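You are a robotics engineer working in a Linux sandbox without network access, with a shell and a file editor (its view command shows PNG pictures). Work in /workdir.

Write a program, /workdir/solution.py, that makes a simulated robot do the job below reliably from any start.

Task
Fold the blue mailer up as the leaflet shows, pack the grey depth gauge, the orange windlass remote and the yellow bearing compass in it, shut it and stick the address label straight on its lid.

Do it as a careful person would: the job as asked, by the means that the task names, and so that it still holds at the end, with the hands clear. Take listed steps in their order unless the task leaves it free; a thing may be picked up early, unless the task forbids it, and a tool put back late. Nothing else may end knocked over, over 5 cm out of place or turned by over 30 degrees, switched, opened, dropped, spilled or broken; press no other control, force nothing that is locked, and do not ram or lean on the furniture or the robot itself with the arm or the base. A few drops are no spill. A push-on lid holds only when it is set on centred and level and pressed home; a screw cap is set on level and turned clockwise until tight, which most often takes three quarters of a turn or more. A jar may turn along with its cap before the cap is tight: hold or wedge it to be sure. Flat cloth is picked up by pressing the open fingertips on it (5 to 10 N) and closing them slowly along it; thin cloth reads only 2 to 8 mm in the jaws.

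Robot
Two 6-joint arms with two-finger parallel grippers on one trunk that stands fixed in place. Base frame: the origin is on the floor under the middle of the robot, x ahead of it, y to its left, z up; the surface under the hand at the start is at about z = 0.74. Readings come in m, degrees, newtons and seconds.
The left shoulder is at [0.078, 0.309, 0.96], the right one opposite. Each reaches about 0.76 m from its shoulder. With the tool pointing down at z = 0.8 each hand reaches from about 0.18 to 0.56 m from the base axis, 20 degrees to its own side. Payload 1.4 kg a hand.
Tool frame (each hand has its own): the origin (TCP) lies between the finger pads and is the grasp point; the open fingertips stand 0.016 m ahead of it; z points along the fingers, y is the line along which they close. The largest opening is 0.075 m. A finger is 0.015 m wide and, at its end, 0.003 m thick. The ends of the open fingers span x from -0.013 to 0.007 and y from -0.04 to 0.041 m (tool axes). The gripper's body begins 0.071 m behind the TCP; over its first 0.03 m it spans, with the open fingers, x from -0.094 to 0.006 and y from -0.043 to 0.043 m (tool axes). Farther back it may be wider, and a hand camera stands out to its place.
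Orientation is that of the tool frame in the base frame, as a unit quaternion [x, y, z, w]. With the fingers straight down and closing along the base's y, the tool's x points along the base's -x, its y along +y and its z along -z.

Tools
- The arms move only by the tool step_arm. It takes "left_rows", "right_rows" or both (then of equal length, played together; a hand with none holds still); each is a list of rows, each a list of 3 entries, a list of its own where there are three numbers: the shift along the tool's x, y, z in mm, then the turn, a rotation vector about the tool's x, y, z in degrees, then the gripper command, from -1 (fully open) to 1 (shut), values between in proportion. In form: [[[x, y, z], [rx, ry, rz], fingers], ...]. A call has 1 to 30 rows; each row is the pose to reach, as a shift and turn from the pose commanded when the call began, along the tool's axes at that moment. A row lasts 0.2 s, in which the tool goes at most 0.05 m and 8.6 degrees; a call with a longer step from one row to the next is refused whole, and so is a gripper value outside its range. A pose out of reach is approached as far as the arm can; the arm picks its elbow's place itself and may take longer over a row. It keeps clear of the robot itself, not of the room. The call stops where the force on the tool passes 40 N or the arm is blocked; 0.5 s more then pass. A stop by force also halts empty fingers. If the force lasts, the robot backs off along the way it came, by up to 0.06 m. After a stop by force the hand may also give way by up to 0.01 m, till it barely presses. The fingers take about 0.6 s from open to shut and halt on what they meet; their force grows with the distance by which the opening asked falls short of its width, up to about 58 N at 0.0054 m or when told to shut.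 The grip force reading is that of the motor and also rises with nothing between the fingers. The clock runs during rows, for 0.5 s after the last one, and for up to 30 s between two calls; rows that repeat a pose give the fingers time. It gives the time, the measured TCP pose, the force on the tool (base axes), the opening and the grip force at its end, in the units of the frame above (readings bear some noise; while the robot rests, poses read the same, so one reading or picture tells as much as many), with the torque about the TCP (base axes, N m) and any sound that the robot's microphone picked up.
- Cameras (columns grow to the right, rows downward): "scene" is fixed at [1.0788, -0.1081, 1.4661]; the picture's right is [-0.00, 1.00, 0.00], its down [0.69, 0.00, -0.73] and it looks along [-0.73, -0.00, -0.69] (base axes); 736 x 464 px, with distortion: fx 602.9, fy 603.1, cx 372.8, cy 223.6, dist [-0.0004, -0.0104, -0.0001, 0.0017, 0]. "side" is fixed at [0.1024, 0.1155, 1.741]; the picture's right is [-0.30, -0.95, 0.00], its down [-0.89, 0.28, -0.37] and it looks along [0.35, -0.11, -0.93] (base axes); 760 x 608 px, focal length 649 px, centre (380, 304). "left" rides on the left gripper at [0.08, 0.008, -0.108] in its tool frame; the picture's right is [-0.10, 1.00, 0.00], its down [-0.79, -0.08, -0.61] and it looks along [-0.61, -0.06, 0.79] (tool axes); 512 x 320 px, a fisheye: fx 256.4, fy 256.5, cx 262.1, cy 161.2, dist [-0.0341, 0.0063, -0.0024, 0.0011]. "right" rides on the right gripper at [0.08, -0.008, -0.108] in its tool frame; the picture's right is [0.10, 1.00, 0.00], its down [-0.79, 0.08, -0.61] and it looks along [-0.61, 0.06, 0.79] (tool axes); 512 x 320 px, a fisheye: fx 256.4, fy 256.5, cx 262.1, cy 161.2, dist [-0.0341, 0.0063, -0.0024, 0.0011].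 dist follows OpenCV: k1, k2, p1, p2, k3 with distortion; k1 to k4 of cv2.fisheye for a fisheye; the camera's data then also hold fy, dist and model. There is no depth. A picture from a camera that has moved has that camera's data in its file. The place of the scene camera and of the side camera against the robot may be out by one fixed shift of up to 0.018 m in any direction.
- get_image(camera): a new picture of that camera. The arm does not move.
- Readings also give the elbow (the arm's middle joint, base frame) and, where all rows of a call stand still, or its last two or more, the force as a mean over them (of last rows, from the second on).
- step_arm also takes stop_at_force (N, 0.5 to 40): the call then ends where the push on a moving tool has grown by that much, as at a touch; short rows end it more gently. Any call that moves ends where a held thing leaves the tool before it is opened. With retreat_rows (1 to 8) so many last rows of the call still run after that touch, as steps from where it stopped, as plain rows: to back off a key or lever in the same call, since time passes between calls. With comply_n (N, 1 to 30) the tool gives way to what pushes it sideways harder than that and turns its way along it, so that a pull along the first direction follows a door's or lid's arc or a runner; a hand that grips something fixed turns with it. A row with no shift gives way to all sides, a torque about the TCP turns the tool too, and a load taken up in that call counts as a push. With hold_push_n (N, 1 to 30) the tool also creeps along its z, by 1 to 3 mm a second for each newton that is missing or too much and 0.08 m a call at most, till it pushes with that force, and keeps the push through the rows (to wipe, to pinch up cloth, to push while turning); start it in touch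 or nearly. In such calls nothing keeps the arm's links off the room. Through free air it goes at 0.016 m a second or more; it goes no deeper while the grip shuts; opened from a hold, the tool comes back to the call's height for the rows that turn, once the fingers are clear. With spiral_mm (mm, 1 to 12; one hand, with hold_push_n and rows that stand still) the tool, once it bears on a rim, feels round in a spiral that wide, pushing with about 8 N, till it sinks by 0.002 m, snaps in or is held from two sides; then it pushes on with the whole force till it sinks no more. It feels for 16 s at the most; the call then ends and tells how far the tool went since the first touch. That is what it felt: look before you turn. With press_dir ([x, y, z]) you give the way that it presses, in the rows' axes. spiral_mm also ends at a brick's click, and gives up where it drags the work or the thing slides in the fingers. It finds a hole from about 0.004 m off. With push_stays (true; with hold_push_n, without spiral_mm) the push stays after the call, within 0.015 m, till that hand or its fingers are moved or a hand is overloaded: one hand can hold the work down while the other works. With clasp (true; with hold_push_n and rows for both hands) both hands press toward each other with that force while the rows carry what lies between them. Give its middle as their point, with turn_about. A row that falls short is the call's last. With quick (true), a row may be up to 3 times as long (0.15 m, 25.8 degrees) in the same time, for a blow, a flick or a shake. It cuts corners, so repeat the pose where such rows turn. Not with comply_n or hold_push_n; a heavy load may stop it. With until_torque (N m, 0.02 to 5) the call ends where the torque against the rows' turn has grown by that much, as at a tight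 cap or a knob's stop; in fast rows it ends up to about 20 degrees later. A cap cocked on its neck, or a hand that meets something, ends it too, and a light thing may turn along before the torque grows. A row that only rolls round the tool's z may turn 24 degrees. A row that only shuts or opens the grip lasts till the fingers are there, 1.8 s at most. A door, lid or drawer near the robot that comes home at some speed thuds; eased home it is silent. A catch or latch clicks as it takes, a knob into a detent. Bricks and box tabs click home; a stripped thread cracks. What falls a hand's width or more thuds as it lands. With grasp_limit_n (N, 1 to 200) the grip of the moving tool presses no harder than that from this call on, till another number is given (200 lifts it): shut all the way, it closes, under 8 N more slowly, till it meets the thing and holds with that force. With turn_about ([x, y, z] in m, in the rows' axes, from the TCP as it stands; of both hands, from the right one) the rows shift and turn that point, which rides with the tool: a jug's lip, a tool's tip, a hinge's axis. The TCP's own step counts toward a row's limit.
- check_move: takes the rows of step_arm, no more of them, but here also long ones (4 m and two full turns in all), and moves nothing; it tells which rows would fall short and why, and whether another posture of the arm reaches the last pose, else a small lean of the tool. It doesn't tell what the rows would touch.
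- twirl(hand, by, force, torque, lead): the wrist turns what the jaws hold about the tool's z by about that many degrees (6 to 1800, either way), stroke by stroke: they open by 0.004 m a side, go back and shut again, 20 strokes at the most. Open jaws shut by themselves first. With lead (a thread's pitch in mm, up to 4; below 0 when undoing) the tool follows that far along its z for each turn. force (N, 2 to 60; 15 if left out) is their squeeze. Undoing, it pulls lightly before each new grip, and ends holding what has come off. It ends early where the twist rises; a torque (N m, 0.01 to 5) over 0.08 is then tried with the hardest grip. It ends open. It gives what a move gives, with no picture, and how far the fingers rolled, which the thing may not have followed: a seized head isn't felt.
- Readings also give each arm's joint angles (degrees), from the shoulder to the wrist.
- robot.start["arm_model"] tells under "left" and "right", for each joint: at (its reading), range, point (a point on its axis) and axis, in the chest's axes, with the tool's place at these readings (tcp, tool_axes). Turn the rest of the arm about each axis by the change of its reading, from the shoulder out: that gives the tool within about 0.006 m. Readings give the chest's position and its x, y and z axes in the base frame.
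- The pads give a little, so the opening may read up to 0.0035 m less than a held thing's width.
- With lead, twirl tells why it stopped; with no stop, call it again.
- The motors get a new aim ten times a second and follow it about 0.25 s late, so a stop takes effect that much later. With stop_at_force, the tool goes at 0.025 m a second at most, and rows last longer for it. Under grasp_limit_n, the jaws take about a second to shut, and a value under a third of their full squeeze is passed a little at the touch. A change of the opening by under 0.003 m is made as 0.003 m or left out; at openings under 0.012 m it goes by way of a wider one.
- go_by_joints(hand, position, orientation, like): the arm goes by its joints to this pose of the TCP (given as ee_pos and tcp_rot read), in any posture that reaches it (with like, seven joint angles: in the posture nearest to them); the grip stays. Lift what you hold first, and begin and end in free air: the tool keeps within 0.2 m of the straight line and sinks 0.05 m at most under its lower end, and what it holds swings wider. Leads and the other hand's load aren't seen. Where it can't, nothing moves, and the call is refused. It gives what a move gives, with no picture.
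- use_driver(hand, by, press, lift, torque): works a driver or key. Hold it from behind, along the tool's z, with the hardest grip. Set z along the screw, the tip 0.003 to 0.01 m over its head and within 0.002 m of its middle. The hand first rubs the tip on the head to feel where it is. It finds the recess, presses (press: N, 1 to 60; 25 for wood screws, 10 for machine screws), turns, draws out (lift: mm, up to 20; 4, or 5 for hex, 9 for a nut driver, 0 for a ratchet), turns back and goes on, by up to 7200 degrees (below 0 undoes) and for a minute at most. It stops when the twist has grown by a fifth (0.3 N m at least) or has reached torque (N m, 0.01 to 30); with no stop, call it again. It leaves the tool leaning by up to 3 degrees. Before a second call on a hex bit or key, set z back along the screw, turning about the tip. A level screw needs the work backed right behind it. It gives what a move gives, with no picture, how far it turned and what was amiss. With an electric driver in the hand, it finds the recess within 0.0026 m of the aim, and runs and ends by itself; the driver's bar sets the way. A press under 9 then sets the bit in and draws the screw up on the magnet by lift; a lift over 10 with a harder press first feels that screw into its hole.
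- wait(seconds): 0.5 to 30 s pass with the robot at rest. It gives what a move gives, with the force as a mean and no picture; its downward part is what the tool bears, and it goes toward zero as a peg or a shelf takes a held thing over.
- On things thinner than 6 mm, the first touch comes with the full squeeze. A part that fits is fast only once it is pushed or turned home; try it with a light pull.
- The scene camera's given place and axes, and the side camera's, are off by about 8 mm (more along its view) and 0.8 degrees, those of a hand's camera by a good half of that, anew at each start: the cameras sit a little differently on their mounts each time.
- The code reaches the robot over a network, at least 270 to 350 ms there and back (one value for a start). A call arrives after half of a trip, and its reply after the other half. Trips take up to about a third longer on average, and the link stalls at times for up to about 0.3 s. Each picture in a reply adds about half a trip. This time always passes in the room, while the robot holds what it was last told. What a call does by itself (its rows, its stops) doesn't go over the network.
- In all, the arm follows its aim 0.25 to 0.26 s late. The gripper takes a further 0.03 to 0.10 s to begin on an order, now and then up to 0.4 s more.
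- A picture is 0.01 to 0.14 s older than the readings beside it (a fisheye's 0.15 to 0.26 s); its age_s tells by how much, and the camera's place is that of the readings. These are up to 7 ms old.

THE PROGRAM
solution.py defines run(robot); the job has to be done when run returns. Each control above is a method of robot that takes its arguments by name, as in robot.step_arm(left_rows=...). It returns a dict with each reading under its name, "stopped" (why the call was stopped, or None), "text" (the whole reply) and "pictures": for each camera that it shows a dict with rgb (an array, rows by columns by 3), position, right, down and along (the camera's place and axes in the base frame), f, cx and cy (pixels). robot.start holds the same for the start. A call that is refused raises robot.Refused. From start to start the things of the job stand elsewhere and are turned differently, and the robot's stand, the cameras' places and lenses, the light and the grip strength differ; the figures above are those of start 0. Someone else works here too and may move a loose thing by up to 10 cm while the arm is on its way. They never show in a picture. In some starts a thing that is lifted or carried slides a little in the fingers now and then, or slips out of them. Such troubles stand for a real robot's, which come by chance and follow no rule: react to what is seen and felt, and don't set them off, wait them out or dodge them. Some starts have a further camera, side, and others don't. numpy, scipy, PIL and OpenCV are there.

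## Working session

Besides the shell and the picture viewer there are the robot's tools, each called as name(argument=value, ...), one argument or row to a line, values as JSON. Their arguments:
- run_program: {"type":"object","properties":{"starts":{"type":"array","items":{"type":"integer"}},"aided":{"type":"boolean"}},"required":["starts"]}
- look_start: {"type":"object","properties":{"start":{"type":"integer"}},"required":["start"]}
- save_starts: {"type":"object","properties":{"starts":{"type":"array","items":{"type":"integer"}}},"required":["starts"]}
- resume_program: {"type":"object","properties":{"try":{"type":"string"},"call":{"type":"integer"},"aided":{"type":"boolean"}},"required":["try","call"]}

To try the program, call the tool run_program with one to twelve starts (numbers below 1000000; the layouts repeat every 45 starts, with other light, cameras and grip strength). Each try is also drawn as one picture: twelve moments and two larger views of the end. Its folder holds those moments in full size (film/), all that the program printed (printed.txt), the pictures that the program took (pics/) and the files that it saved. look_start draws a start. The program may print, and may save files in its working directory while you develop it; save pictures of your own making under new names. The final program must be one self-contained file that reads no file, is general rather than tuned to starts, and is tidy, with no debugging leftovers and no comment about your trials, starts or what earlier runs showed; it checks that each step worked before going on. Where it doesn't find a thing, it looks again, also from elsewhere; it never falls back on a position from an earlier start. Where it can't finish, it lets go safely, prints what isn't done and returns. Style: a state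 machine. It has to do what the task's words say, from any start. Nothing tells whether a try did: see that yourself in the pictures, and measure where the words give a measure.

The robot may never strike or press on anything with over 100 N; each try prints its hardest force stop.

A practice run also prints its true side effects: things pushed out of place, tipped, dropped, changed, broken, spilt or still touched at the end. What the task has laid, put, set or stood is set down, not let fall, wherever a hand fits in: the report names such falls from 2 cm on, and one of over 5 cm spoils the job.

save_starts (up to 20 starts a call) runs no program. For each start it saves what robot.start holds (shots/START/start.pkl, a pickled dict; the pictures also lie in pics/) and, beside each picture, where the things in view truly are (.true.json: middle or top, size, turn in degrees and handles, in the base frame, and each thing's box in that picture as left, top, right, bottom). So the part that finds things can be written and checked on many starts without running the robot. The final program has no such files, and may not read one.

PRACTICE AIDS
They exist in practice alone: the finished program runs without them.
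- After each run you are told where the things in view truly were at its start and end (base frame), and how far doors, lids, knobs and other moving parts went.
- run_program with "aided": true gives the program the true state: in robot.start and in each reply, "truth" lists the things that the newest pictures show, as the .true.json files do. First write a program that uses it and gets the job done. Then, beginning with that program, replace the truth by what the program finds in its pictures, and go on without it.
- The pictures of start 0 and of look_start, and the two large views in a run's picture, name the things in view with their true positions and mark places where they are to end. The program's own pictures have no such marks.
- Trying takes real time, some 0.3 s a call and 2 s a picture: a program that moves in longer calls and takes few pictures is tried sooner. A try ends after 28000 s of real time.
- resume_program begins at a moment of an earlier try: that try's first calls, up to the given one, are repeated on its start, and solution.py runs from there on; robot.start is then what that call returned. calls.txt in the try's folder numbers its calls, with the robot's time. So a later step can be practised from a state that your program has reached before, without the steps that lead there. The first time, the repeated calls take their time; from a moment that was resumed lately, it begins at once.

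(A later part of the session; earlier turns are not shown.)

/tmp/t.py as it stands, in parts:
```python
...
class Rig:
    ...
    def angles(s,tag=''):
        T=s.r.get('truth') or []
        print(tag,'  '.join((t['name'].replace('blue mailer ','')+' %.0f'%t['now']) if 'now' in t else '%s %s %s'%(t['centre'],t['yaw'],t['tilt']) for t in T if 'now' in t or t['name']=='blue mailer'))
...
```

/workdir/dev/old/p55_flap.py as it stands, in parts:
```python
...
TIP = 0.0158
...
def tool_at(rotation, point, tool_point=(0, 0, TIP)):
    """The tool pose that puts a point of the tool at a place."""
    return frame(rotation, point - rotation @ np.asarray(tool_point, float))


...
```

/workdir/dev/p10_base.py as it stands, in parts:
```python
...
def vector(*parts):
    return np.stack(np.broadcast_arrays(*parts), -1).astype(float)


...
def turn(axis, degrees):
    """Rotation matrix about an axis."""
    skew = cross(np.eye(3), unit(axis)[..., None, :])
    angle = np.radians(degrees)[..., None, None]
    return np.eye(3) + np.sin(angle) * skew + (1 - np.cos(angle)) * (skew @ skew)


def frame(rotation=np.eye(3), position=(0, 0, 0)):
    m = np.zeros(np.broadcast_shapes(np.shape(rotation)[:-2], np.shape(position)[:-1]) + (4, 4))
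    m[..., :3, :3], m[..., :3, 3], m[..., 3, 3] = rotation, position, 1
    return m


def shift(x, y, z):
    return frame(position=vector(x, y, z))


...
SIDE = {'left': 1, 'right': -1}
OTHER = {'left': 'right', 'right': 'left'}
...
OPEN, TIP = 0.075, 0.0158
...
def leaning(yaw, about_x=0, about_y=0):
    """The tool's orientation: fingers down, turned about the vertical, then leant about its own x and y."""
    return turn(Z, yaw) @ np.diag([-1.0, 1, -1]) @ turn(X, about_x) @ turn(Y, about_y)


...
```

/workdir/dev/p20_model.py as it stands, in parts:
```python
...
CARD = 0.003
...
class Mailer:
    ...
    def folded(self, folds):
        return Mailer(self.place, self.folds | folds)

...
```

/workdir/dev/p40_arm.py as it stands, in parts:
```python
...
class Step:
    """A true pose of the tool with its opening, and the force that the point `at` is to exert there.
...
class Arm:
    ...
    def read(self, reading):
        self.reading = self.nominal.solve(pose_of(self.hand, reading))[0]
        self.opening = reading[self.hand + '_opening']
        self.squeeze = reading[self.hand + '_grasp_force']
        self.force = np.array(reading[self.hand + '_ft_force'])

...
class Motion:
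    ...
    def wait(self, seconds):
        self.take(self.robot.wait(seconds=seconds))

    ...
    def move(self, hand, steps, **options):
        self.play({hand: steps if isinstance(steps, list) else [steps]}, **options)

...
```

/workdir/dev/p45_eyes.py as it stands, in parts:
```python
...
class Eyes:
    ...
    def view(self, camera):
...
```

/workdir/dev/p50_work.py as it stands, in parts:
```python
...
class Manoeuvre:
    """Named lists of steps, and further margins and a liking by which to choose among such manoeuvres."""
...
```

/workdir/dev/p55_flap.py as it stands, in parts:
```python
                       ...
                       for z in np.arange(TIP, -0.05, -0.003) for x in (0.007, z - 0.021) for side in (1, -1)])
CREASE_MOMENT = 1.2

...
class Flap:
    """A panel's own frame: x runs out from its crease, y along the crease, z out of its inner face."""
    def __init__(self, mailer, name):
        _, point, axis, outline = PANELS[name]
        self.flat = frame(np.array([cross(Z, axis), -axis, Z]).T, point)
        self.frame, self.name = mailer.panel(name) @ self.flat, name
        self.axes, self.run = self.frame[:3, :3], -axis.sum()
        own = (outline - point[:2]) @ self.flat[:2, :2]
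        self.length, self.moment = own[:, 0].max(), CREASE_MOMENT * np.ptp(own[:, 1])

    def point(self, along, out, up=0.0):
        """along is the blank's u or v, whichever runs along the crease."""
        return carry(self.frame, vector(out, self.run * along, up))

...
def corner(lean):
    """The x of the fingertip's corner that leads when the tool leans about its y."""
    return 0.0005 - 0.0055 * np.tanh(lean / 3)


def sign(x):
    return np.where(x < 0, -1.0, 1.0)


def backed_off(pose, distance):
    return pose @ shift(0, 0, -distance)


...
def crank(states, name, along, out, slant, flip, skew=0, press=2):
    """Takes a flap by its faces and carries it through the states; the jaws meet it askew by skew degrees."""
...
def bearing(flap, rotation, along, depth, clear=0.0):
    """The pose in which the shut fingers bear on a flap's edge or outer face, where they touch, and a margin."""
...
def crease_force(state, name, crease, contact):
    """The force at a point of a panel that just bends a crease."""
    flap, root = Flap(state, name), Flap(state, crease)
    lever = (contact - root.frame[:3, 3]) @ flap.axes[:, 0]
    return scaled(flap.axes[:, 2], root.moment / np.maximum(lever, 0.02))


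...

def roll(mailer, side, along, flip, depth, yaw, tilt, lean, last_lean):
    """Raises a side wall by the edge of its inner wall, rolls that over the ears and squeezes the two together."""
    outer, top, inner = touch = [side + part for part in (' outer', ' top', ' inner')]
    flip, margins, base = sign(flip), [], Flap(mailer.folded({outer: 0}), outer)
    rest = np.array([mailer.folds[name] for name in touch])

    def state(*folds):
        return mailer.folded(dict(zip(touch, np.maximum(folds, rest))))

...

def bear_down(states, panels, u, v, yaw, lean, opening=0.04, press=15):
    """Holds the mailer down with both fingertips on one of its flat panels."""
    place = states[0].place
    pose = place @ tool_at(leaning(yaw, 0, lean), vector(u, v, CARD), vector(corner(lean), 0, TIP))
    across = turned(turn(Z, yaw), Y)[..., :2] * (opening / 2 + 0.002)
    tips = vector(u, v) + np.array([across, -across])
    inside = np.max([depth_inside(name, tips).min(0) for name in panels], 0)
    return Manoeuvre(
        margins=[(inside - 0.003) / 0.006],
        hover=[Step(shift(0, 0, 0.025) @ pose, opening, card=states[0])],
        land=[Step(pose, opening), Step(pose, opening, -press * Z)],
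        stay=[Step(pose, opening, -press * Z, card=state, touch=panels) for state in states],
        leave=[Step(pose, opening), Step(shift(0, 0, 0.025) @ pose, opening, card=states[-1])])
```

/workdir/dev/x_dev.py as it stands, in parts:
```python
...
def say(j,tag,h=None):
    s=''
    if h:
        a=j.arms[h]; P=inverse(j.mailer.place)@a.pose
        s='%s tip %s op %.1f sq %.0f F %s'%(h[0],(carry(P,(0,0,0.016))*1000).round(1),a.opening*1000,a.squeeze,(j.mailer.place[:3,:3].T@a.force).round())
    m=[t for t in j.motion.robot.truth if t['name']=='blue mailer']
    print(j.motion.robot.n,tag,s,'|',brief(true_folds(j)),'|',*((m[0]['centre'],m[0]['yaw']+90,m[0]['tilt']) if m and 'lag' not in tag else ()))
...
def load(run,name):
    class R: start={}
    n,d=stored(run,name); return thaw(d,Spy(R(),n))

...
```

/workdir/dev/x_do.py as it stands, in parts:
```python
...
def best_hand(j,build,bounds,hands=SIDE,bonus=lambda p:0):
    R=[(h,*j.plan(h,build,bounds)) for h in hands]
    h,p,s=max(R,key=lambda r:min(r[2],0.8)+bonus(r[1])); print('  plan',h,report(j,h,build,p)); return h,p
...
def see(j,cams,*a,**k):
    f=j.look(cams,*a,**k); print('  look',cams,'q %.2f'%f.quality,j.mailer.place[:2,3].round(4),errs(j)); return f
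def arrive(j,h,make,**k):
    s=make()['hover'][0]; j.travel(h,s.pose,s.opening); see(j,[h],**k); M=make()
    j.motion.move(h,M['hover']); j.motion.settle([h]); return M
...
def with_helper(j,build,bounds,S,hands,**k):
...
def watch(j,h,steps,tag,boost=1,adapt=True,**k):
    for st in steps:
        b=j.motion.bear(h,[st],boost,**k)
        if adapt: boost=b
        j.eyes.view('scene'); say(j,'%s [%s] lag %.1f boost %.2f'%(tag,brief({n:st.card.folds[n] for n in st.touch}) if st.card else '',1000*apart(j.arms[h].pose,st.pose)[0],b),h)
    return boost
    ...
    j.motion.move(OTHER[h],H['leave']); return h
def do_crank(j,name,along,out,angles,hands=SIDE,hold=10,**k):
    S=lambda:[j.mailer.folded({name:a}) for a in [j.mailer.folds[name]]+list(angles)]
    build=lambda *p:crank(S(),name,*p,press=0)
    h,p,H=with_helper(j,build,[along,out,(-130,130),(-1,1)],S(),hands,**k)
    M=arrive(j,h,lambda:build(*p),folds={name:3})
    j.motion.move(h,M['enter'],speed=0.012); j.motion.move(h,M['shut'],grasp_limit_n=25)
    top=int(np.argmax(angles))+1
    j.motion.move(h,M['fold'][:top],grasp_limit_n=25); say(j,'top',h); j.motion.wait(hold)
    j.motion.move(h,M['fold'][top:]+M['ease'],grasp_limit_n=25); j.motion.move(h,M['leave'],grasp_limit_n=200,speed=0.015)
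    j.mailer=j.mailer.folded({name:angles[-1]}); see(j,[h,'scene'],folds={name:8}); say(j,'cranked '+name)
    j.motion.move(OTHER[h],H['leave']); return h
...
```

```bash
cd /workdir/dev
python3 - <<'E'
s=open('p55_flap.py').read()
a=s.index('def roll'); b=s.index('def bear_down')
s=s[:a]+'''def roll(mailer, side, along, flip, depth, yaw, first_tilt, first_lean, lean):
    """Raises a side wall by its inner wall, rolls that over the ears and squeezes the two together."""
    outer, top, inner = touch = [side + part for part in (' outer', ' top', ' inner')]
    flip, margins, base = sign(flip), [], Flap(mailer.folded({outer: 0}), outer)
    rest, out, tilt = np.array([mailer.folds[name] for name in touch]), 0.04, 26

    def state(folds):
        return mailer.folded(dict(zip(touch, np.maximum(folds, rest))))

    def raising(folds, share, effort, clear=0.0):
        card = state(folds)
        rotation = (base.axes @ turn(Y, first_tilt + share * (tilt - first_tilt))
                    @ leaning(-90 * flip + yaw * (1 - share), 0, first_lean + share * (lean - first_lean)))
        flap = Flap(card, inner)
        pose, contact, margin = bearing(flap, rotation, along, depth + share * (flap.length - out - depth), clear)
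        margins.append(margin)
        return Step(pose, 0, effort * crease_force(card, inner, outer, contact), contact, card, touch)

    def rolling(folds, tilt, opening=None, crease=inner, told=None):
        card = state(folds)
        rotation = base.axes @ turn(Y, tilt) @ leaning(-90 * flip, 0, lean)
        contact = Flap(card, inner).point(along, out, -CARD / 2 - 0.0015)
        force = crease_force(card, inner, crease, contact)
        if opening is None:
            opening = (CARD / 2 - (contact - base.frame[:3, 3]) @ base.axes[:, 0]) / math.cos(math.radians(tilt)) - 0.0015
            force = force * Z
        pose = tool_at(rotation, contact, vector(corner(lean), -flip * (opening / 2 + 0.0015), TIP))
        return Step(pose, opening, force, contact, card, touch, told)

    enter, shut = raising((0, 0, 0), 0, 0, 0.006), rolling((90, 90, 90), 0, told=0)
    lift = [raising(folds, share, effort) for folds, share, effort in (
        ((0, 0, 0), 0, 0), ((7, 3, rest[2] + 4), 0.1, 0.7), ((18, 6, rest[2] + 8), 0.25, 1), ((32, 8, 28), 0.5, 1),
        ((48, 8, 30), 0.8, 1), ((64, 8, 30), 1, 1))]
    return Manoeuvre(
        margins=[np.min(margins, 0)], liking=-(lean / 60) ** 2 - (yaw / 90) ** 2,
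        hover=[Step(backed_off(enter.pose, depth + 0.014), 0, card=mailer, touch=touch)], enter=[enter], lift=lift,
        spread=[rolling((66, 8, 30), tilt, opening, outer) for opening in np.linspace(0, OPEN, 6)],
        stand=[rolling(folds, tilt, OPEN, outer) for folds in ((80, 8, 30), (90, 10, 36), (90, 10, 48))],
        over=[rolling((90, 10, 62), tilt, OPEN), rolling((90, 10, 76), tilt, 0.064), rolling((90, 10, 88), tilt)],
        down=[rolling(folds, less) for folds, less in (((90, 10, 102), 22), ((90, 14, 116), 17), ((90, 30, 118), 11),
                                                        ((90, 50, 115), 4))],
        shut=[shut] * 2,
        leave=[Step(shut.pose, 0.03), Step(shift(0, 0, 0.06) @ shut.pose, 0.03, card=shut.card, touch=touch)])


'''+s[b:]
s=s.replace("self.length, self.moment = own[:, 0].max(), CREASE_MOMENT * np.ptp(own[:, 1])","self.length, self.moment = own[:, 0].max(), CREASE_MOMENTS[abs(axis).argmax()] * np.ptp(own[:, 1])").replace("CREASE_MOMENT = 1.2","CREASE_MOMENTS = (0.75, 1.05)")
open('p55_flap.py','w').write(s)
s=open('x_do.py').read()
a=s.index('def do_crank')
s=s[:a]+'''def do_crank(j,name,along,out,angles,hands=SIDE,hold=10,skew=0,crease=None,stay=False,**k):
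    crease=crease or name
    S=lambda:[j.mailer.folded({crease:a}) for a in [j.mailer.folds[crease]]+[a for a in angles if a>j.mailer.folds[crease]+skew or a==angles[-1]]]
    build=lambda *p:crank(S(),name,*p,skew=skew,press=0)
    h,p,H=with_helper(j,build,[along,out,(-180,180),(-1,1)],S(),hands,**k)
    M=arrive(j,h,lambda:build(*p),folds={name:3,crease:3}); G=25 if crease==name else 50
    j.motion.move(h,M['enter'],speed=0.012); j.motion.move(h,M['shut'],grasp_limit_n=G)
    top=int(np.argmax([s.card.folds[crease] for s in M['fold']]))+1
    j.motion.move(h,M['fold'][:top],grasp_limit_n=G); j.motion.wait(hold); j.eyes.view('scene'); say(j,'top',h)
    if stay:
        s=M['fold'][top-1]; j.mailer=s.card; j.motion.move(h,Step(s.pose,CARD,-6*Z,told=0),grasp_limit_n=G); j.motion.move(OTHER[h],H['leave'][:1]+[Step(shift(0,0,0.02)@H['leave'][0].pose,0.04)]); return h
    j.motion.move(h,M['fold'][top:]+M['ease'],grasp_limit_n=G); j.motion.move(h,M['leave'],grasp_limit_n=200,speed=0.015)
    j.mailer=j.mailer.folded({crease:angles[-1]}); see(j,[h,'scene'],folds={crease:8}); say(j,'cranked '+crease)
    j.motion.move(OTHER[h],H['leave']); return h
ROLL=[(-.018,.018),(-1,1),(.012,.02),(-40,40),(10,60),(-40,40),(-45,45)]
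def do_roll(j,h,side,p):
    M=arrive(j,h,lambda:roll(j.mailer,side,*p),folds={side+' inner':3})
    j.motion.move(h,M['enter'],speed=0.012)
    watch(j,h,M['lift'],'lift',1,False,speed=0.008)
    j.motion.move(h,M['spread'],speed=0.004); watch(j,h,M['stand'],'stand',1,False,speed=0.006); j.motion.wait(8)
    watch(j,h,M['over'],'over',1,False,speed=0.004)
    watch(j,h,M['down'],'down',1,False,speed=0.004,grasp_limit_n=25)
    watch(j,h,M['shut'],'shut',grasp_limit_n=25)
    s=M['shut'][0]
    watch(j,h,[Step(shift(0,0,-d)@s.pose,s.opening,-f*Z,told=0) for d,f in ((0.002,5),(0.004,10),(0.004,20))],'press',1,False,grasp_limit_n=25)
    watch(j,h,[s],'hard',grasp_limit_n=200)
    j.motion.move(h,M['leave'],grasp_limit_n=200,speed=0.015); j.mailer=M['shut'][0].card; see(j,[h,'scene']); say(j,'rolled')
'''
open('x_do.py','w').write(s)
E
cat > t3.py <<'E'
from lib import *
exec(open('x_do.py').read())
j=load('031','ears')
print(j.mailer.folds)
j.mailer=j.mailer.folded({'left front ear':-14,'left inner':17})
name='left front ear'
for skew,A in ((0,(-14,30,60,100,52)),(0,(52,90,120,147,88)),(35,(-14,60,90,120,147,88))):
  S=[j.mailer.folded({name:a}) for a in A]
  for h in SIDE: print(skew,A,end=''); best_hand(j,lambda *p:crank(S,name,*p,skew=skew,press=0),[(-.112,-.085),(.02,.045),(-180,180),(-1,1)],[h])
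j.mailer=S[-1]
for A in ((0,20,40,60,32),(32,50,70,92,92),(0,30,60,92,92)):
  S=[j.mailer.folded({'back':a}) for a in A]
  print(A,end=''); best_hand(j,lambda *p:crank(S,'right back ear',*p,press=0),[(.075,.115),(.015,.045),(-180,180),(-1,1)],['right'])
j.mailer=S[-1]
best_hand(j,lambda *p:roll(j.mailer,'left',*p),ROLL,['left'])
E
python3 t3.py
```

```text
{'front': np.float64(87.50532267995537), 'back': np.float64(-0.3918036672340031), 'lid': np.float64(-0.19562393267579958), 'tuck': np.float64(-0.47423854783032765), 'left front ear': np.float64(0.041056474463860446), 'left back ear': np.float64(86.29243356013161), 'left outer': np.float64(0.1294250208841703), 'left top': np.float64(-0.4457206086599871), 'left inner': np.float64(17.345952712188804), 'left wing': np.float64(-0.33873220293566686), 'right front ear': np.float64(88.67873774427201), 'right back ear': np.float64(86.86146972089935), 'right outer': np.float64(0.1518939172587701), 'right top': np.float64(-0.5820878912299218), 'right inner': np.float64(13.43402617779266), 'right wing': np.float64(0.3380653067977505)}
0 (-14, 30, 60, 100, 52)  plan left [ -0.112   0.035 112.907   0.312] [-0.3  1.4  2.   1.8  2.  -0.3  0.2  2.1]
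0 (-14, 30, 60, 100, 52)  plan right [-0.105  0.026 91.139 -0.375] [2.1 2.  2.  2.  2.  1.7 1.6 1.7]
0 (52, 90, 120, 147, 88)  plan left [-0.1    0.037 75.024 -0.637] [1.7 2.  2.  2.  2.  1.5 1.6 1.7]
0 (52, 90, 120, 147, 88)  plan right [-0.104  0.03  90.152 -0.321] [1.6 2.  2.  2.  2.  1.  1.6 1.7]
35 (-14, 60, 90, 120, 147, 88)  plan left [-0.097  0.039 68.985 -0.737] [0.5 2.  2.  2.  2.  1.2 1.5 1.6]
35 (-14, 60, 90, 120, 147, 88)  plan right [-0.1    0.039 90.865 -0.939] [1.8 2.  2.  2.  2.  1.1 1.5 1.6]
(0, 20, 40, 60, 32)  plan right [ 0.098  0.045 -5.103  0.364] [0.8 2.  2.  2.  0.8 0.7 0.7 2.1]
(32, 50, 70, 92, 92)  plan right [ 0.111  0.027 28.268  1.   ] [0.7 2.  2.  2.  0.7 0.7 0.7 1.9]
(0, 30, 60, 92, 92)  plan right [0.113 0.017 7.796 0.108] [-3.7 -3.  -3.  -3.  -3.  -3.   0.6  1.1]
  plan left [ -0.018   0.752   0.012   4.777  27.212   5.586 -18.353] [3.1 1.6 2.  1.5 2.  0.2 1.2]
```

```bash
cd /workdir/dev && ls -la && wc -l p*.py x_*.py && cat mk.sh
```

```text
total 176
drwxr-xr-x 3 agent agent  4096 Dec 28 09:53 .
drwxr-xr-x 9 agent agent  4096 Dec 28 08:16 ..
-rw-r--r-- 1 agent agent   288 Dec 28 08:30 e11.py
-rw-r--r-- 1 agent agent  1994 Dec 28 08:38 e12.py
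-rw-r--r-- 1 agent agent   755 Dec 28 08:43 e13.py
-rw-r--r-- 1 agent agent   299 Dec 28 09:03 e14.py
-rw-r--r-- 1 agent agent  2266 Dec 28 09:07 e15.py
-rw-r--r-- 1 agent agent  1019 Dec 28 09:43 e16.py
-rw-r--r-- 1 agent agent   628 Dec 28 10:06 e17.py
-rw-r--r-- 1 agent agent   688 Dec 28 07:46 last.py
-rw-r--r-- 1 agent agent  1072 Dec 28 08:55 lay.py
-rw-r--r-- 1 agent agent  1232 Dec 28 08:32 lib.py
-rwxr-xr-x 1 agent agent   116 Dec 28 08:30 mk.sh
drwxr-xr-x 2 agent agent  4096 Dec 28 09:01 old
-rw-r--r-- 1 agent agent  6360 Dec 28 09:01 p10_base.py
-rw-r--r-- 1 agent agent  2693 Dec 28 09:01 p15_body.py
-rw-r--r-- 1 agent agent  3052 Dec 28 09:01 p20_model.py
-rw-r--r-- 1 agent agent  3289 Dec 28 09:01 p25_view.py
-rw-r--r-- 1 agent agent  9395 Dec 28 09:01 p30_fit.py
-rw-r--r-- 1 agent agent  8054 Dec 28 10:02 p40_arm.py
-rw-r--r-- 1 agent agent  6080 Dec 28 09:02 p42_room.py
-rw-r--r-- 1 agent agent  7499 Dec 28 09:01 p45_eyes.py
-rw-r--r-- 1 agent agent  8339 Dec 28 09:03 p50_work.py
-rw-r--r-- 1 agent agent 12269 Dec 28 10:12 p55_flap.py
-rwxr-xr-x 1 agent agent    63 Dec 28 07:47 pr.sh
-rw-r--r-- 1 agent agent  1105 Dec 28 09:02 t1.py
-rw-r--r-- 1 agent agent   850 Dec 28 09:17 t2.py
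-rw-r--r-- 1 agent agent   788 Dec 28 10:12 t3.py
-rw-r--r-- 1 agent agent  1222 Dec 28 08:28 t_cal.py
-rw-r--r-- 1 agent agent  1403 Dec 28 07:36 util.py
-rw-r--r-- 1 agent agent  4059 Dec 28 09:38 x_dev.py
-rw-r--r-- 1 agent agent  5531 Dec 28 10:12 x_do.py
-rw-r--r-- 1 agent agent   720 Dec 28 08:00 zoom.py
  179 p10_base.py
   57 p15_body.py
   68 p20_model.py
   69 p25_view.py
  169 p30_fit.py
  177 p40_arm.py
  119 p42_room.py
  138 p45_eyes.py
  160 p50_work.py
  213 p55_flap.py
   67 x_dev.py
   84 x_do.py
 1500 total
#!/bin/bash
cd /workdir/dev; cat p[0-9][0-9]_*.py "$@" > ../solution.py; python3 -m py_compile ../solution.py; date
```

```bash
cd /workdir/dev && cat p10_base.py p15_body.py p20_model.py p25_view.py
```

```text
import math

import cv2
import numpy as np
from scipy.optimize import least_squares
from scipy.spatial.transform import Rotation


# ---------------------------------------------------------------- rigid motions
# Most of these also take stacks of vectors, angles or frames.

X, Y, Z = np.eye(3)


def vector(*parts):
    return np.stack(np.broadcast_arrays(*parts), -1).astype(float)


def scaled(v, factor):
    return v * np.asarray(factor, float)[..., None]


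def size(v):
    return np.sqrt((np.asarray(v, float) ** 2).sum(-1))


def unit(v):
    return scaled(v, 1 / np.maximum(size(v), 1e-12))


def cross(a, b):
    a, b = np.asarray(a, float), np.asarray(b, float)
    return a[..., [1, 2, 0]] * b[..., [2, 0, 1]] - a[..., [2, 0, 1]] * b[..., [1, 2, 0]]


def turn(axis, degrees):
    """Rotation matrix about an axis."""
    skew = cross(np.eye(3), unit(axis)[..., None, :])
    angle = np.radians(degrees)[..., None, None]
    return np.eye(3) + np.sin(angle) * skew + (1 - np.cos(angle)) * (skew @ skew)


def frame(rotation=np.eye(3), position=(0, 0, 0)):
    m = np.zeros(np.broadcast_shapes(np.shape(rotation)[:-2], np.shape(position)[:-1]) + (4, 4))
    m[..., :3, :3], m[..., :3, 3], m[..., 3, 3] = rotation, position, 1
    return m


def shift(x, y, z):
    return frame(position=vector(x, y, z))


def turned(m, v):
    """The vector v, turned as the frame or rotation m is."""
    return (m[..., :3, :3] @ np.asarray(v, float)[..., None])[..., 0]


def carry(m, points):
    """The points, moved by the frame m."""
    return turned(m, points) + m[..., :3, 3]


def inverse(m):
    back = np.swapaxes(m[..., :3, :3], -1, -2)
    return frame(back, -turned(back, m[..., :3, 3]))


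def hinge(point, axis, degrees):
    """A turn about the line through a point."""
    r = turn(axis, degrees)
    return frame(r, point - turned(r, point))


def rotvec(rotation):
    return Rotation.from_matrix(rotation).as_rotvec()


def small_motion(six):
    """Frame from a shift and a rotation vector."""
    return frame(turn(six[3:6], np.degrees(size(six[3:6]))), six[:3])


def apart(a, b):
    """Distance (m) and angle (degrees) between two frames."""
    cosine = ((a[..., :3, :3] * b[..., :3, :3]).sum((-1, -2)) - 1) / 2
    return size(a[..., :3, 3] - b[..., :3, 3]), np.degrees(np.arccos(np.clip(cosine, -1, 1)))


def twist(point, axis):
    """Unit turn about a line as (shift of the origin, rotation vector)."""
    return np.concatenate(np.broadcast_arrays(cross(point, axis), axis), -1)


def free_twists(point, metres, degrees):
    """Six twists, one a column: shifts along and turns about the base's axes."""
    shifts = np.eye(3, 6) * np.broadcast_to(metres, 3)[:, None]
    return np.vstack([shifts, scaled(twist(point, np.eye(3)), np.radians(degrees))]).T


def twisted(m, six):
    """The frame m after a small twist."""
    return frame(small_motion(six)[:3, :3] @ m[:3, :3], m[:3, 3] + six[:3] + cross(six[3:], m[:3, 3]))


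# ---------------------------------------------------------------- the arms

SIDE = {'left': 1, 'right': -1}
OTHER = {'left': 'right', 'right': 'left'}
UPPER_ARM, FOREARM, WRIST = 0.264, (0.245, 0.06), 0.074
TOOL = frame([[0, 0, 1], [0, 1, 0], [-1, 0, 0]], (0.1663, 0, -0.044))
LINKS = np.array([(0, 0, 0), (0.02, 0, 0), (0, 0, UPPER_ARM), (FOREARM[0], 0, FOREARM[1]), (WRIST, 0, 0), (0, 0, 0)])
JOINT_AXES = np.array([Z, Y, Y, Y, Z, X])
JOINT_LOW = np.array([-148, -88, -88, -88, -88, -118.0])
JOINT_HIGH = np.array([148, 118, 85, 88, 88, 118.0])
OPEN, TIP = 0.075, 0.0158


class Linkage:
    """The joints and links of one arm; stand is how far its shoulder is off its nominal place."""

    def __init__(self, hand, stand=np.eye(4)):
        self.shoulder = shift(0.06, 0.3 * SIDE[hand], 0.96) @ stand

    def frames(self, q):
        """Frames after each joint, and last that of the tool."""
        joints, frames = frame(turn(JOINT_AXES, q), LINKS), [self.shoulder]
        for k in range(6):
            frames.append(frames[-1] @ joints[..., k, :, :])
        return np.stack(frames[1:] + [frames[-1] @ TOOL], -3)

    def tool(self, q):
        return self.frames(q)[..., 6, :, :]

    def solve(self, tool):
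        """Joint angles for a tool pose, and how many degrees the arm keeps from being stretched out."""
        wrist = inverse(self.shoulder) @ tool @ inverse(TOOL)
        dx, dy, dz = np.moveaxis(wrist[..., :3, 3], -1, 0)
        yaw = np.arctan2(dy, dx)
        r = turn(Z, -np.degrees(yaw)) @ wrist[..., :3, :3]
        sway = np.arcsin(np.clip(r[..., 1, 0], -1, 1))
        pitch = (np.arctan2(-r[..., 2, 0], r[..., 0, 0]) + math.pi / 2) % (2 * math.pi) - math.pi / 2
        roll = np.arctan2(-r[..., 1, 2], r[..., 1, 1])
        out, up = np.hypot(dx, dy) - 0.02 - WRIST * np.cos(pitch), dz + WRIST * np.sin(pitch)
        forearm, span = math.hypot(*FOREARM), np.hypot(out, up)
        reach = UPPER_ARM + forearm
        d = np.clip(span, 0.05, reach - 1e-6)
        lift = np.arccos((UPPER_ARM ** 2 + d * d - forearm ** 2) / (2 * UPPER_ARM * d))
        bend = np.arccos((UPPER_ARM ** 2 + forearm ** 2 - d * d) / (2 * UPPER_ARM * forearm))
        shoulder = np.arctan2(out, up) - lift
        elbow = math.pi / 2 - bend + math.atan2(FOREARM[1], FOREARM[0])
        return np.degrees(vector(yaw, shoulder, elbow, pitch - shoulder - elbow, sway, roll)), (reach - span) * 600


def joint_twists(frames):
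    """[joint, twist] for the frames of a linkage."""
    return twist(frames[..., :6, :3, 3], turned(frames[..., :6, :, :], JOINT_AXES))


def joint_torques(frames, point, force):
    twists = joint_twists(frames)
    return (twists[..., :3] * force[..., None, :] + twists[..., 3:] * cross(point, force)[..., None, :]).sum(-1)


def joint_margin(q):
    return np.minimum(q - JOINT_LOW, JOINT_HIGH - q).min(-1)


def pose_of(hand, reading):
    return frame(Rotation.from_quat(reading[hand + '_tcp_rot']).as_matrix(), reading[hand + '_ee_pos'])


def leaning(yaw, about_x=0, about_y=0):
    """The tool's orientation: fingers down, turned about the vertical, then leant about its own x and y."""
    return turn(Z, yaw) @ np.diag([-1.0, 1, -1]) @ turn(X, about_x) @ turn(Y, about_y)


def tool_at(rotation, point, tool_point=(0, 0, TIP)):
    """The tool pose that puts a point of the tool at a place."""
    return frame(rotation, point - turned(rotation, tool_point))


# ---------------------------------------------------------------- the robot's shape, as balls (x, y, z, radius)

def row_of_balls(a, b, radius, count):
    return [(*p, radius) for p in np.linspace(a, b, count)]


def finger_balls():
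    """One finger in the tool frame, its inner face at y = 0."""
    balls = []
    for z, half in ((0.014, 0.002), (0.009, 0.0022), (0.002, 0.0026), (-0.007, 0.0032), (-0.018, 0.0045),
                    (-0.03, 0.007), (-0.044, 0.01), (-0.058, 0.012)):
        heel = -0.006 - (0.016 - z) if z > -0.04 else -0.075 if z > -0.05 else -0.094
        balls += row_of_balls((0.007 - half, half, z), (heel + 1.4 * half, half, z), half,
                              2 + int((0.007 - heel) / 0.022))
    return np.array(balls)


FINGER = finger_balls()
PALM = np.array(
    [(x, y, -0.078, 0.014) for x in (-0.082, -0.056, -0.032, -0.006) for y in (-0.031, 0, 0.031)]
    + row_of_balls((-0.044, 0, -0.105), (-0.044, 0, -0.175), 0.032, 4)
    + [(-0.083, 0, -0.102, 0.018), (0.088, 0, -0.117, 0.022)]
    + row_of_balls((0, 0, -0.125), (0.06, 0, -0.118), 0.01, 4))
SHUT_HAND = np.vstack([FINGER, FINGER * (1, -1, 1, 1), PALM])
JAW = np.r_[np.ones(len(FINGER)), -np.ones(len(FINGER)), np.zeros(len(PALM))]
ARM = ((1, np.array(row_of_balls((0, 0, 0), (0, 0, UPPER_ARM), 0.045, 6))),
       (2, np.array(row_of_balls((0.04, 0, 0.055), (0.21, 0, 0.06), 0.042, 5) + [(0.245, 0, 0.06, 0.048)])),
       (3, np.array([(0.074, 0, 0.06, 0.04), (0.035, 0, 0.05, 0.036)])))
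HAND = len(SHUT_HAND)
BASE = np.array([(0.0325, 0, 0.84), (0.1325, 0.43, 0.025)])


def moved_balls(m, balls):
    centres = balls[..., :3] @ np.swapaxes(m[..., :3, :3], -1, -2) + m[..., None, :3, 3]
    return np.concatenate([centres, np.broadcast_to(balls[..., 3:], centres.shape[:-1] + (1,))], -1)


def arm_balls(frames, opening):
    """The hand and the arm in the base frame; the fingers come first."""
    hand = SHUT_HAND + scaled(JAW, opening)[..., None] * (0, 0.5, 0, 0)
    return np.concatenate([moved_balls(frames[..., 6, :, :], hand)]
                          + [moved_balls(frames[..., k, :, :], balls) for k, balls in ARM], -2)


def ball_gap(a, b):
    """The least gap between two sets of balls."""
    a, b = a.astype(np.float32), np.swapaxes(b, -1, -2).astype(np.float32)
    squares = (a[..., :3] ** 2).sum(-1, keepdims=True) - 2 * a[..., :3] @ b[..., :3, :]
    squares += (b[..., :3, :] ** 2).sum(-2, keepdims=True)
    return ((np.sqrt(abs(squares)) - b[..., 3:, :]).min(-1) - a[..., 3]).min(-1)


def box_gaps(balls, middle, half):
    outside = abs(balls[..., :3] - middle) - half
    return size(np.maximum(outside, 0)) + np.minimum(outside.max(-1), 0) - balls[..., 3]


# ---------------------------------------------------------------- the mailer
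# Its own frame lies on the table under the middle of the floor panel: u (x) points to the
# back wall, v (y) to the left. Outlines are in mm, for the flat blank.

TABLE = 0.74
CARD = 0.003


def mirrored(half):
    return list(half) + [(u, -v) for u, v in reversed(half)]


def mailer_panels():
    """name: (parent, point on the crease, crease axis, outline)"""
    tuck = [(248.4, 87.5), (286, 87.5), (294.4, 85.8), (301.6, 81), (306.3, 74), (308, 65.5)]
    panels = {
        'floor': (None, (0, 0), Z, mirrored([(-61.5, 103.3), (61.5, 103.3)])),
        'front': ('floor', (-61.5, 0), Y, mirrored([(-128.3, 100), (-61.5, 100)])),
        'back': ('floor', (61.5, 0), -Y, mirrored([(61.5, 100), (128.5, 100)])),
        'lid': ('back', (128.5, 0), -Y, mirrored([(128.5, 92), (248.4, 92)])),
        'tuck': ('lid', (248.4, 0), -Y, mirrored(tuck)),
    }
    ear = [(65, 100), (65, 155), (67.5, 157.5), (111, 157.5), (124, 133), (126.3, 100)]
    wing = [(130, 92), (133.5, 105), (144, 121), (161, 136.5), (182, 150.5), (221, 150.5), (241, 92)]
    for name, s in SIDE.items():
        for part, parent, crease, outline in (
                ('front ear', 'front', 100, [(-u, v) for u, v in ear]),
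                ('back ear', 'back', 100, ear),
                ('outer', 'floor', 103.3, [(-63, 103.3), (-63, 170.3), (63, 170.3), (63, 103.3)]),
                ('top', name + ' outer', 170.3, [(-59, 170.3), (-59, 177.1), (59, 177.1), (59, 170.3)]),
                ('inner', name + ' top', 177.1, [(-58.5, 177.1), (-56.5, 242.5), (56.5, 242.5), (58.5, 177.1)]),
                ('wing', 'lid', 92, wing)):
            panels[name + ' ' + part] = (parent, (0, s * crease), s * X, [(u, s * v) for u, v in outline])
    result = {}
    for name, (parent, point, axis, outline) in panels.items():
        outline = np.array(outline, float) / 1000
        if cv2.contourArea(outline.astype(np.float32), oriented=True) < 0:
            outline = outline[::-1]
        result[name] = (parent, np.array([point[0] / 1000, point[1] / 1000, CARD / 2]), axis, outline)
    return result


PANELS = mailer_panels()
NAMES = list(PANELS)
CREASE_POINTS, CREASE_AXES = (np.array([panel[k] for panel in PANELS.values()]) for k in (1, 2))


class Mailer:
    """Where the mailer lies and how far each crease is folded, in degrees."""

    def __init__(self, place, folds=()):
        self.place = place
        self.folds = {name: 0.0 for name in NAMES[1:]} | dict(folds)

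    def folded(self, folds):
        return Mailer(self.place, self.folds | folds)

    def frames(self):
        """For each panel the frame that takes it from the flat blank to where it is."""
        frames = [self.place]
        for name, own in zip(NAMES[1:], hinge(CREASE_POINTS[1:], CREASE_AXES[1:], list(self.folds.values()))):
            frames.append(frames[NAMES.index(PANELS[name][0])] @ own)
        return np.array(frames)

    def panel(self, name):
        return self.frames()[NAMES.index(name)]


# ---------------------------------------------------------------- pictures

class View:
    """A picture, its lens and the place of its camera."""

    def __init__(self, picture):
        self.rgb = np.asarray(picture['rgb'])
        self.size = np.array(self.rgb.shape[1::-1])
        self.focal = np.array([picture['f'], picture.get('fy') or picture['f']], float)
        self.centre = np.array([picture['cx'], picture['cy']], float)
        self.fisheye = picture.get('model') == 'fisheye'
        self.dist = np.zeros(5) if picture.get('dist') is None else np.array(picture['dist'], float)
        u, _, vt = np.linalg.svd(np.array([picture['right'], picture['down'], picture['along']], float).T)
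        self.pose = frame(u @ vt, picture['position'])
        self.slack = np.zeros((6, 0))
        self.robot = np.zeros((0, 4))
        self.mask = np.zeros(self.rgb.shape[:2], np.uint8)
        self.smooth = cv2.GaussianBlur(self.rgb.astype(np.float32), (0, 0), 0.7)
        red, green, blue = np.moveaxis(self.smooth, 2, 0)
        self.blueness = (blue - red) / (blue + red + 20)
        self.light = np.log(red + green + blue + 30)

    @property
    def eye(self):
        return self.pose[:3, 3]

    def lens(self, local):
        """Pixels of points that are given in the camera's own frame."""
        x, y, z = np.moveaxis(local, -1, 0)
        k = self.dist
        if self.fisheye:
            r = np.hypot(x, y) + 1e-12
            t = np.minimum(np.arctan2(r, z), 1.6)
            s = t * (1 + t ** 2 * (k[0] + t ** 2 * (k[1] + t ** 2 * (k[2] + t ** 2 * k[3])))) / r
            x, y = x * s, y * s
        else:
            x, y = x / np.maximum(z, 0.01), y / np.maximum(z, 0.01)
            r2 = np.minimum(x * x + y * y, 1.0)
            s = 1 + r2 * (k[0] + r2 * (k[1] + r2 * k[4]))
            x, y = (x * s + 2 * k[2] * x * y + k[3] * (r2 + 2 * x * x),
                    y * s + 2 * k[3] * x * y + k[2] * (r2 + 2 * y * y))
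        return np.stack([x, y], -1) * self.focal + self.centre

    def project(self, points):
        return self.lens((np.asarray(points, float) - self.eye) @ self.pose[:3, :3])

    def shows(self, pixels, margin=3):
        inside = ((pixels > margin) & (pixels < self.size - 1 - margin)).all(-1)
        x, y = np.moveaxis(np.clip(pixels, 0, self.size - 1).round().astype(int), -1, 0)
        return inside & (self.mask[y, x] == 0)

    def sample(self, image, pixels):
        pixels = pixels.astype(np.float32)
        return cv2.remap(image, pixels[..., 0], pixels[..., 1], cv2.INTER_LINEAR, borderMode=cv2.BORDER_REPLICATE)

    def hidden(self, points):
        """Whether the robot's arms or base stand between the camera and these points."""
        rays = points - self.eye
        length = np.linalg.norm(rays, axis=1)
        rays = rays / length[:, None]
        balls = self.robot[:, :3] - self.eye
        along = rays @ balls.T
        miss = (balls ** 2).sum(1) - along ** 2
        blocked = ((miss < self.robot[:, 3] ** 2) & (along > 0) & (along < length[:, None])).any(1)
        ends = (np.array([BASE[0] - BASE[1], BASE[0] + BASE[1]]) - self.eye)[:, None] / (rays + 1e-12)
        enter, leave = ends.min(0).max(1), ends.max(0).min(1)
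        return blocked | ((enter < leave) & (enter > 0) & (enter < length))
```

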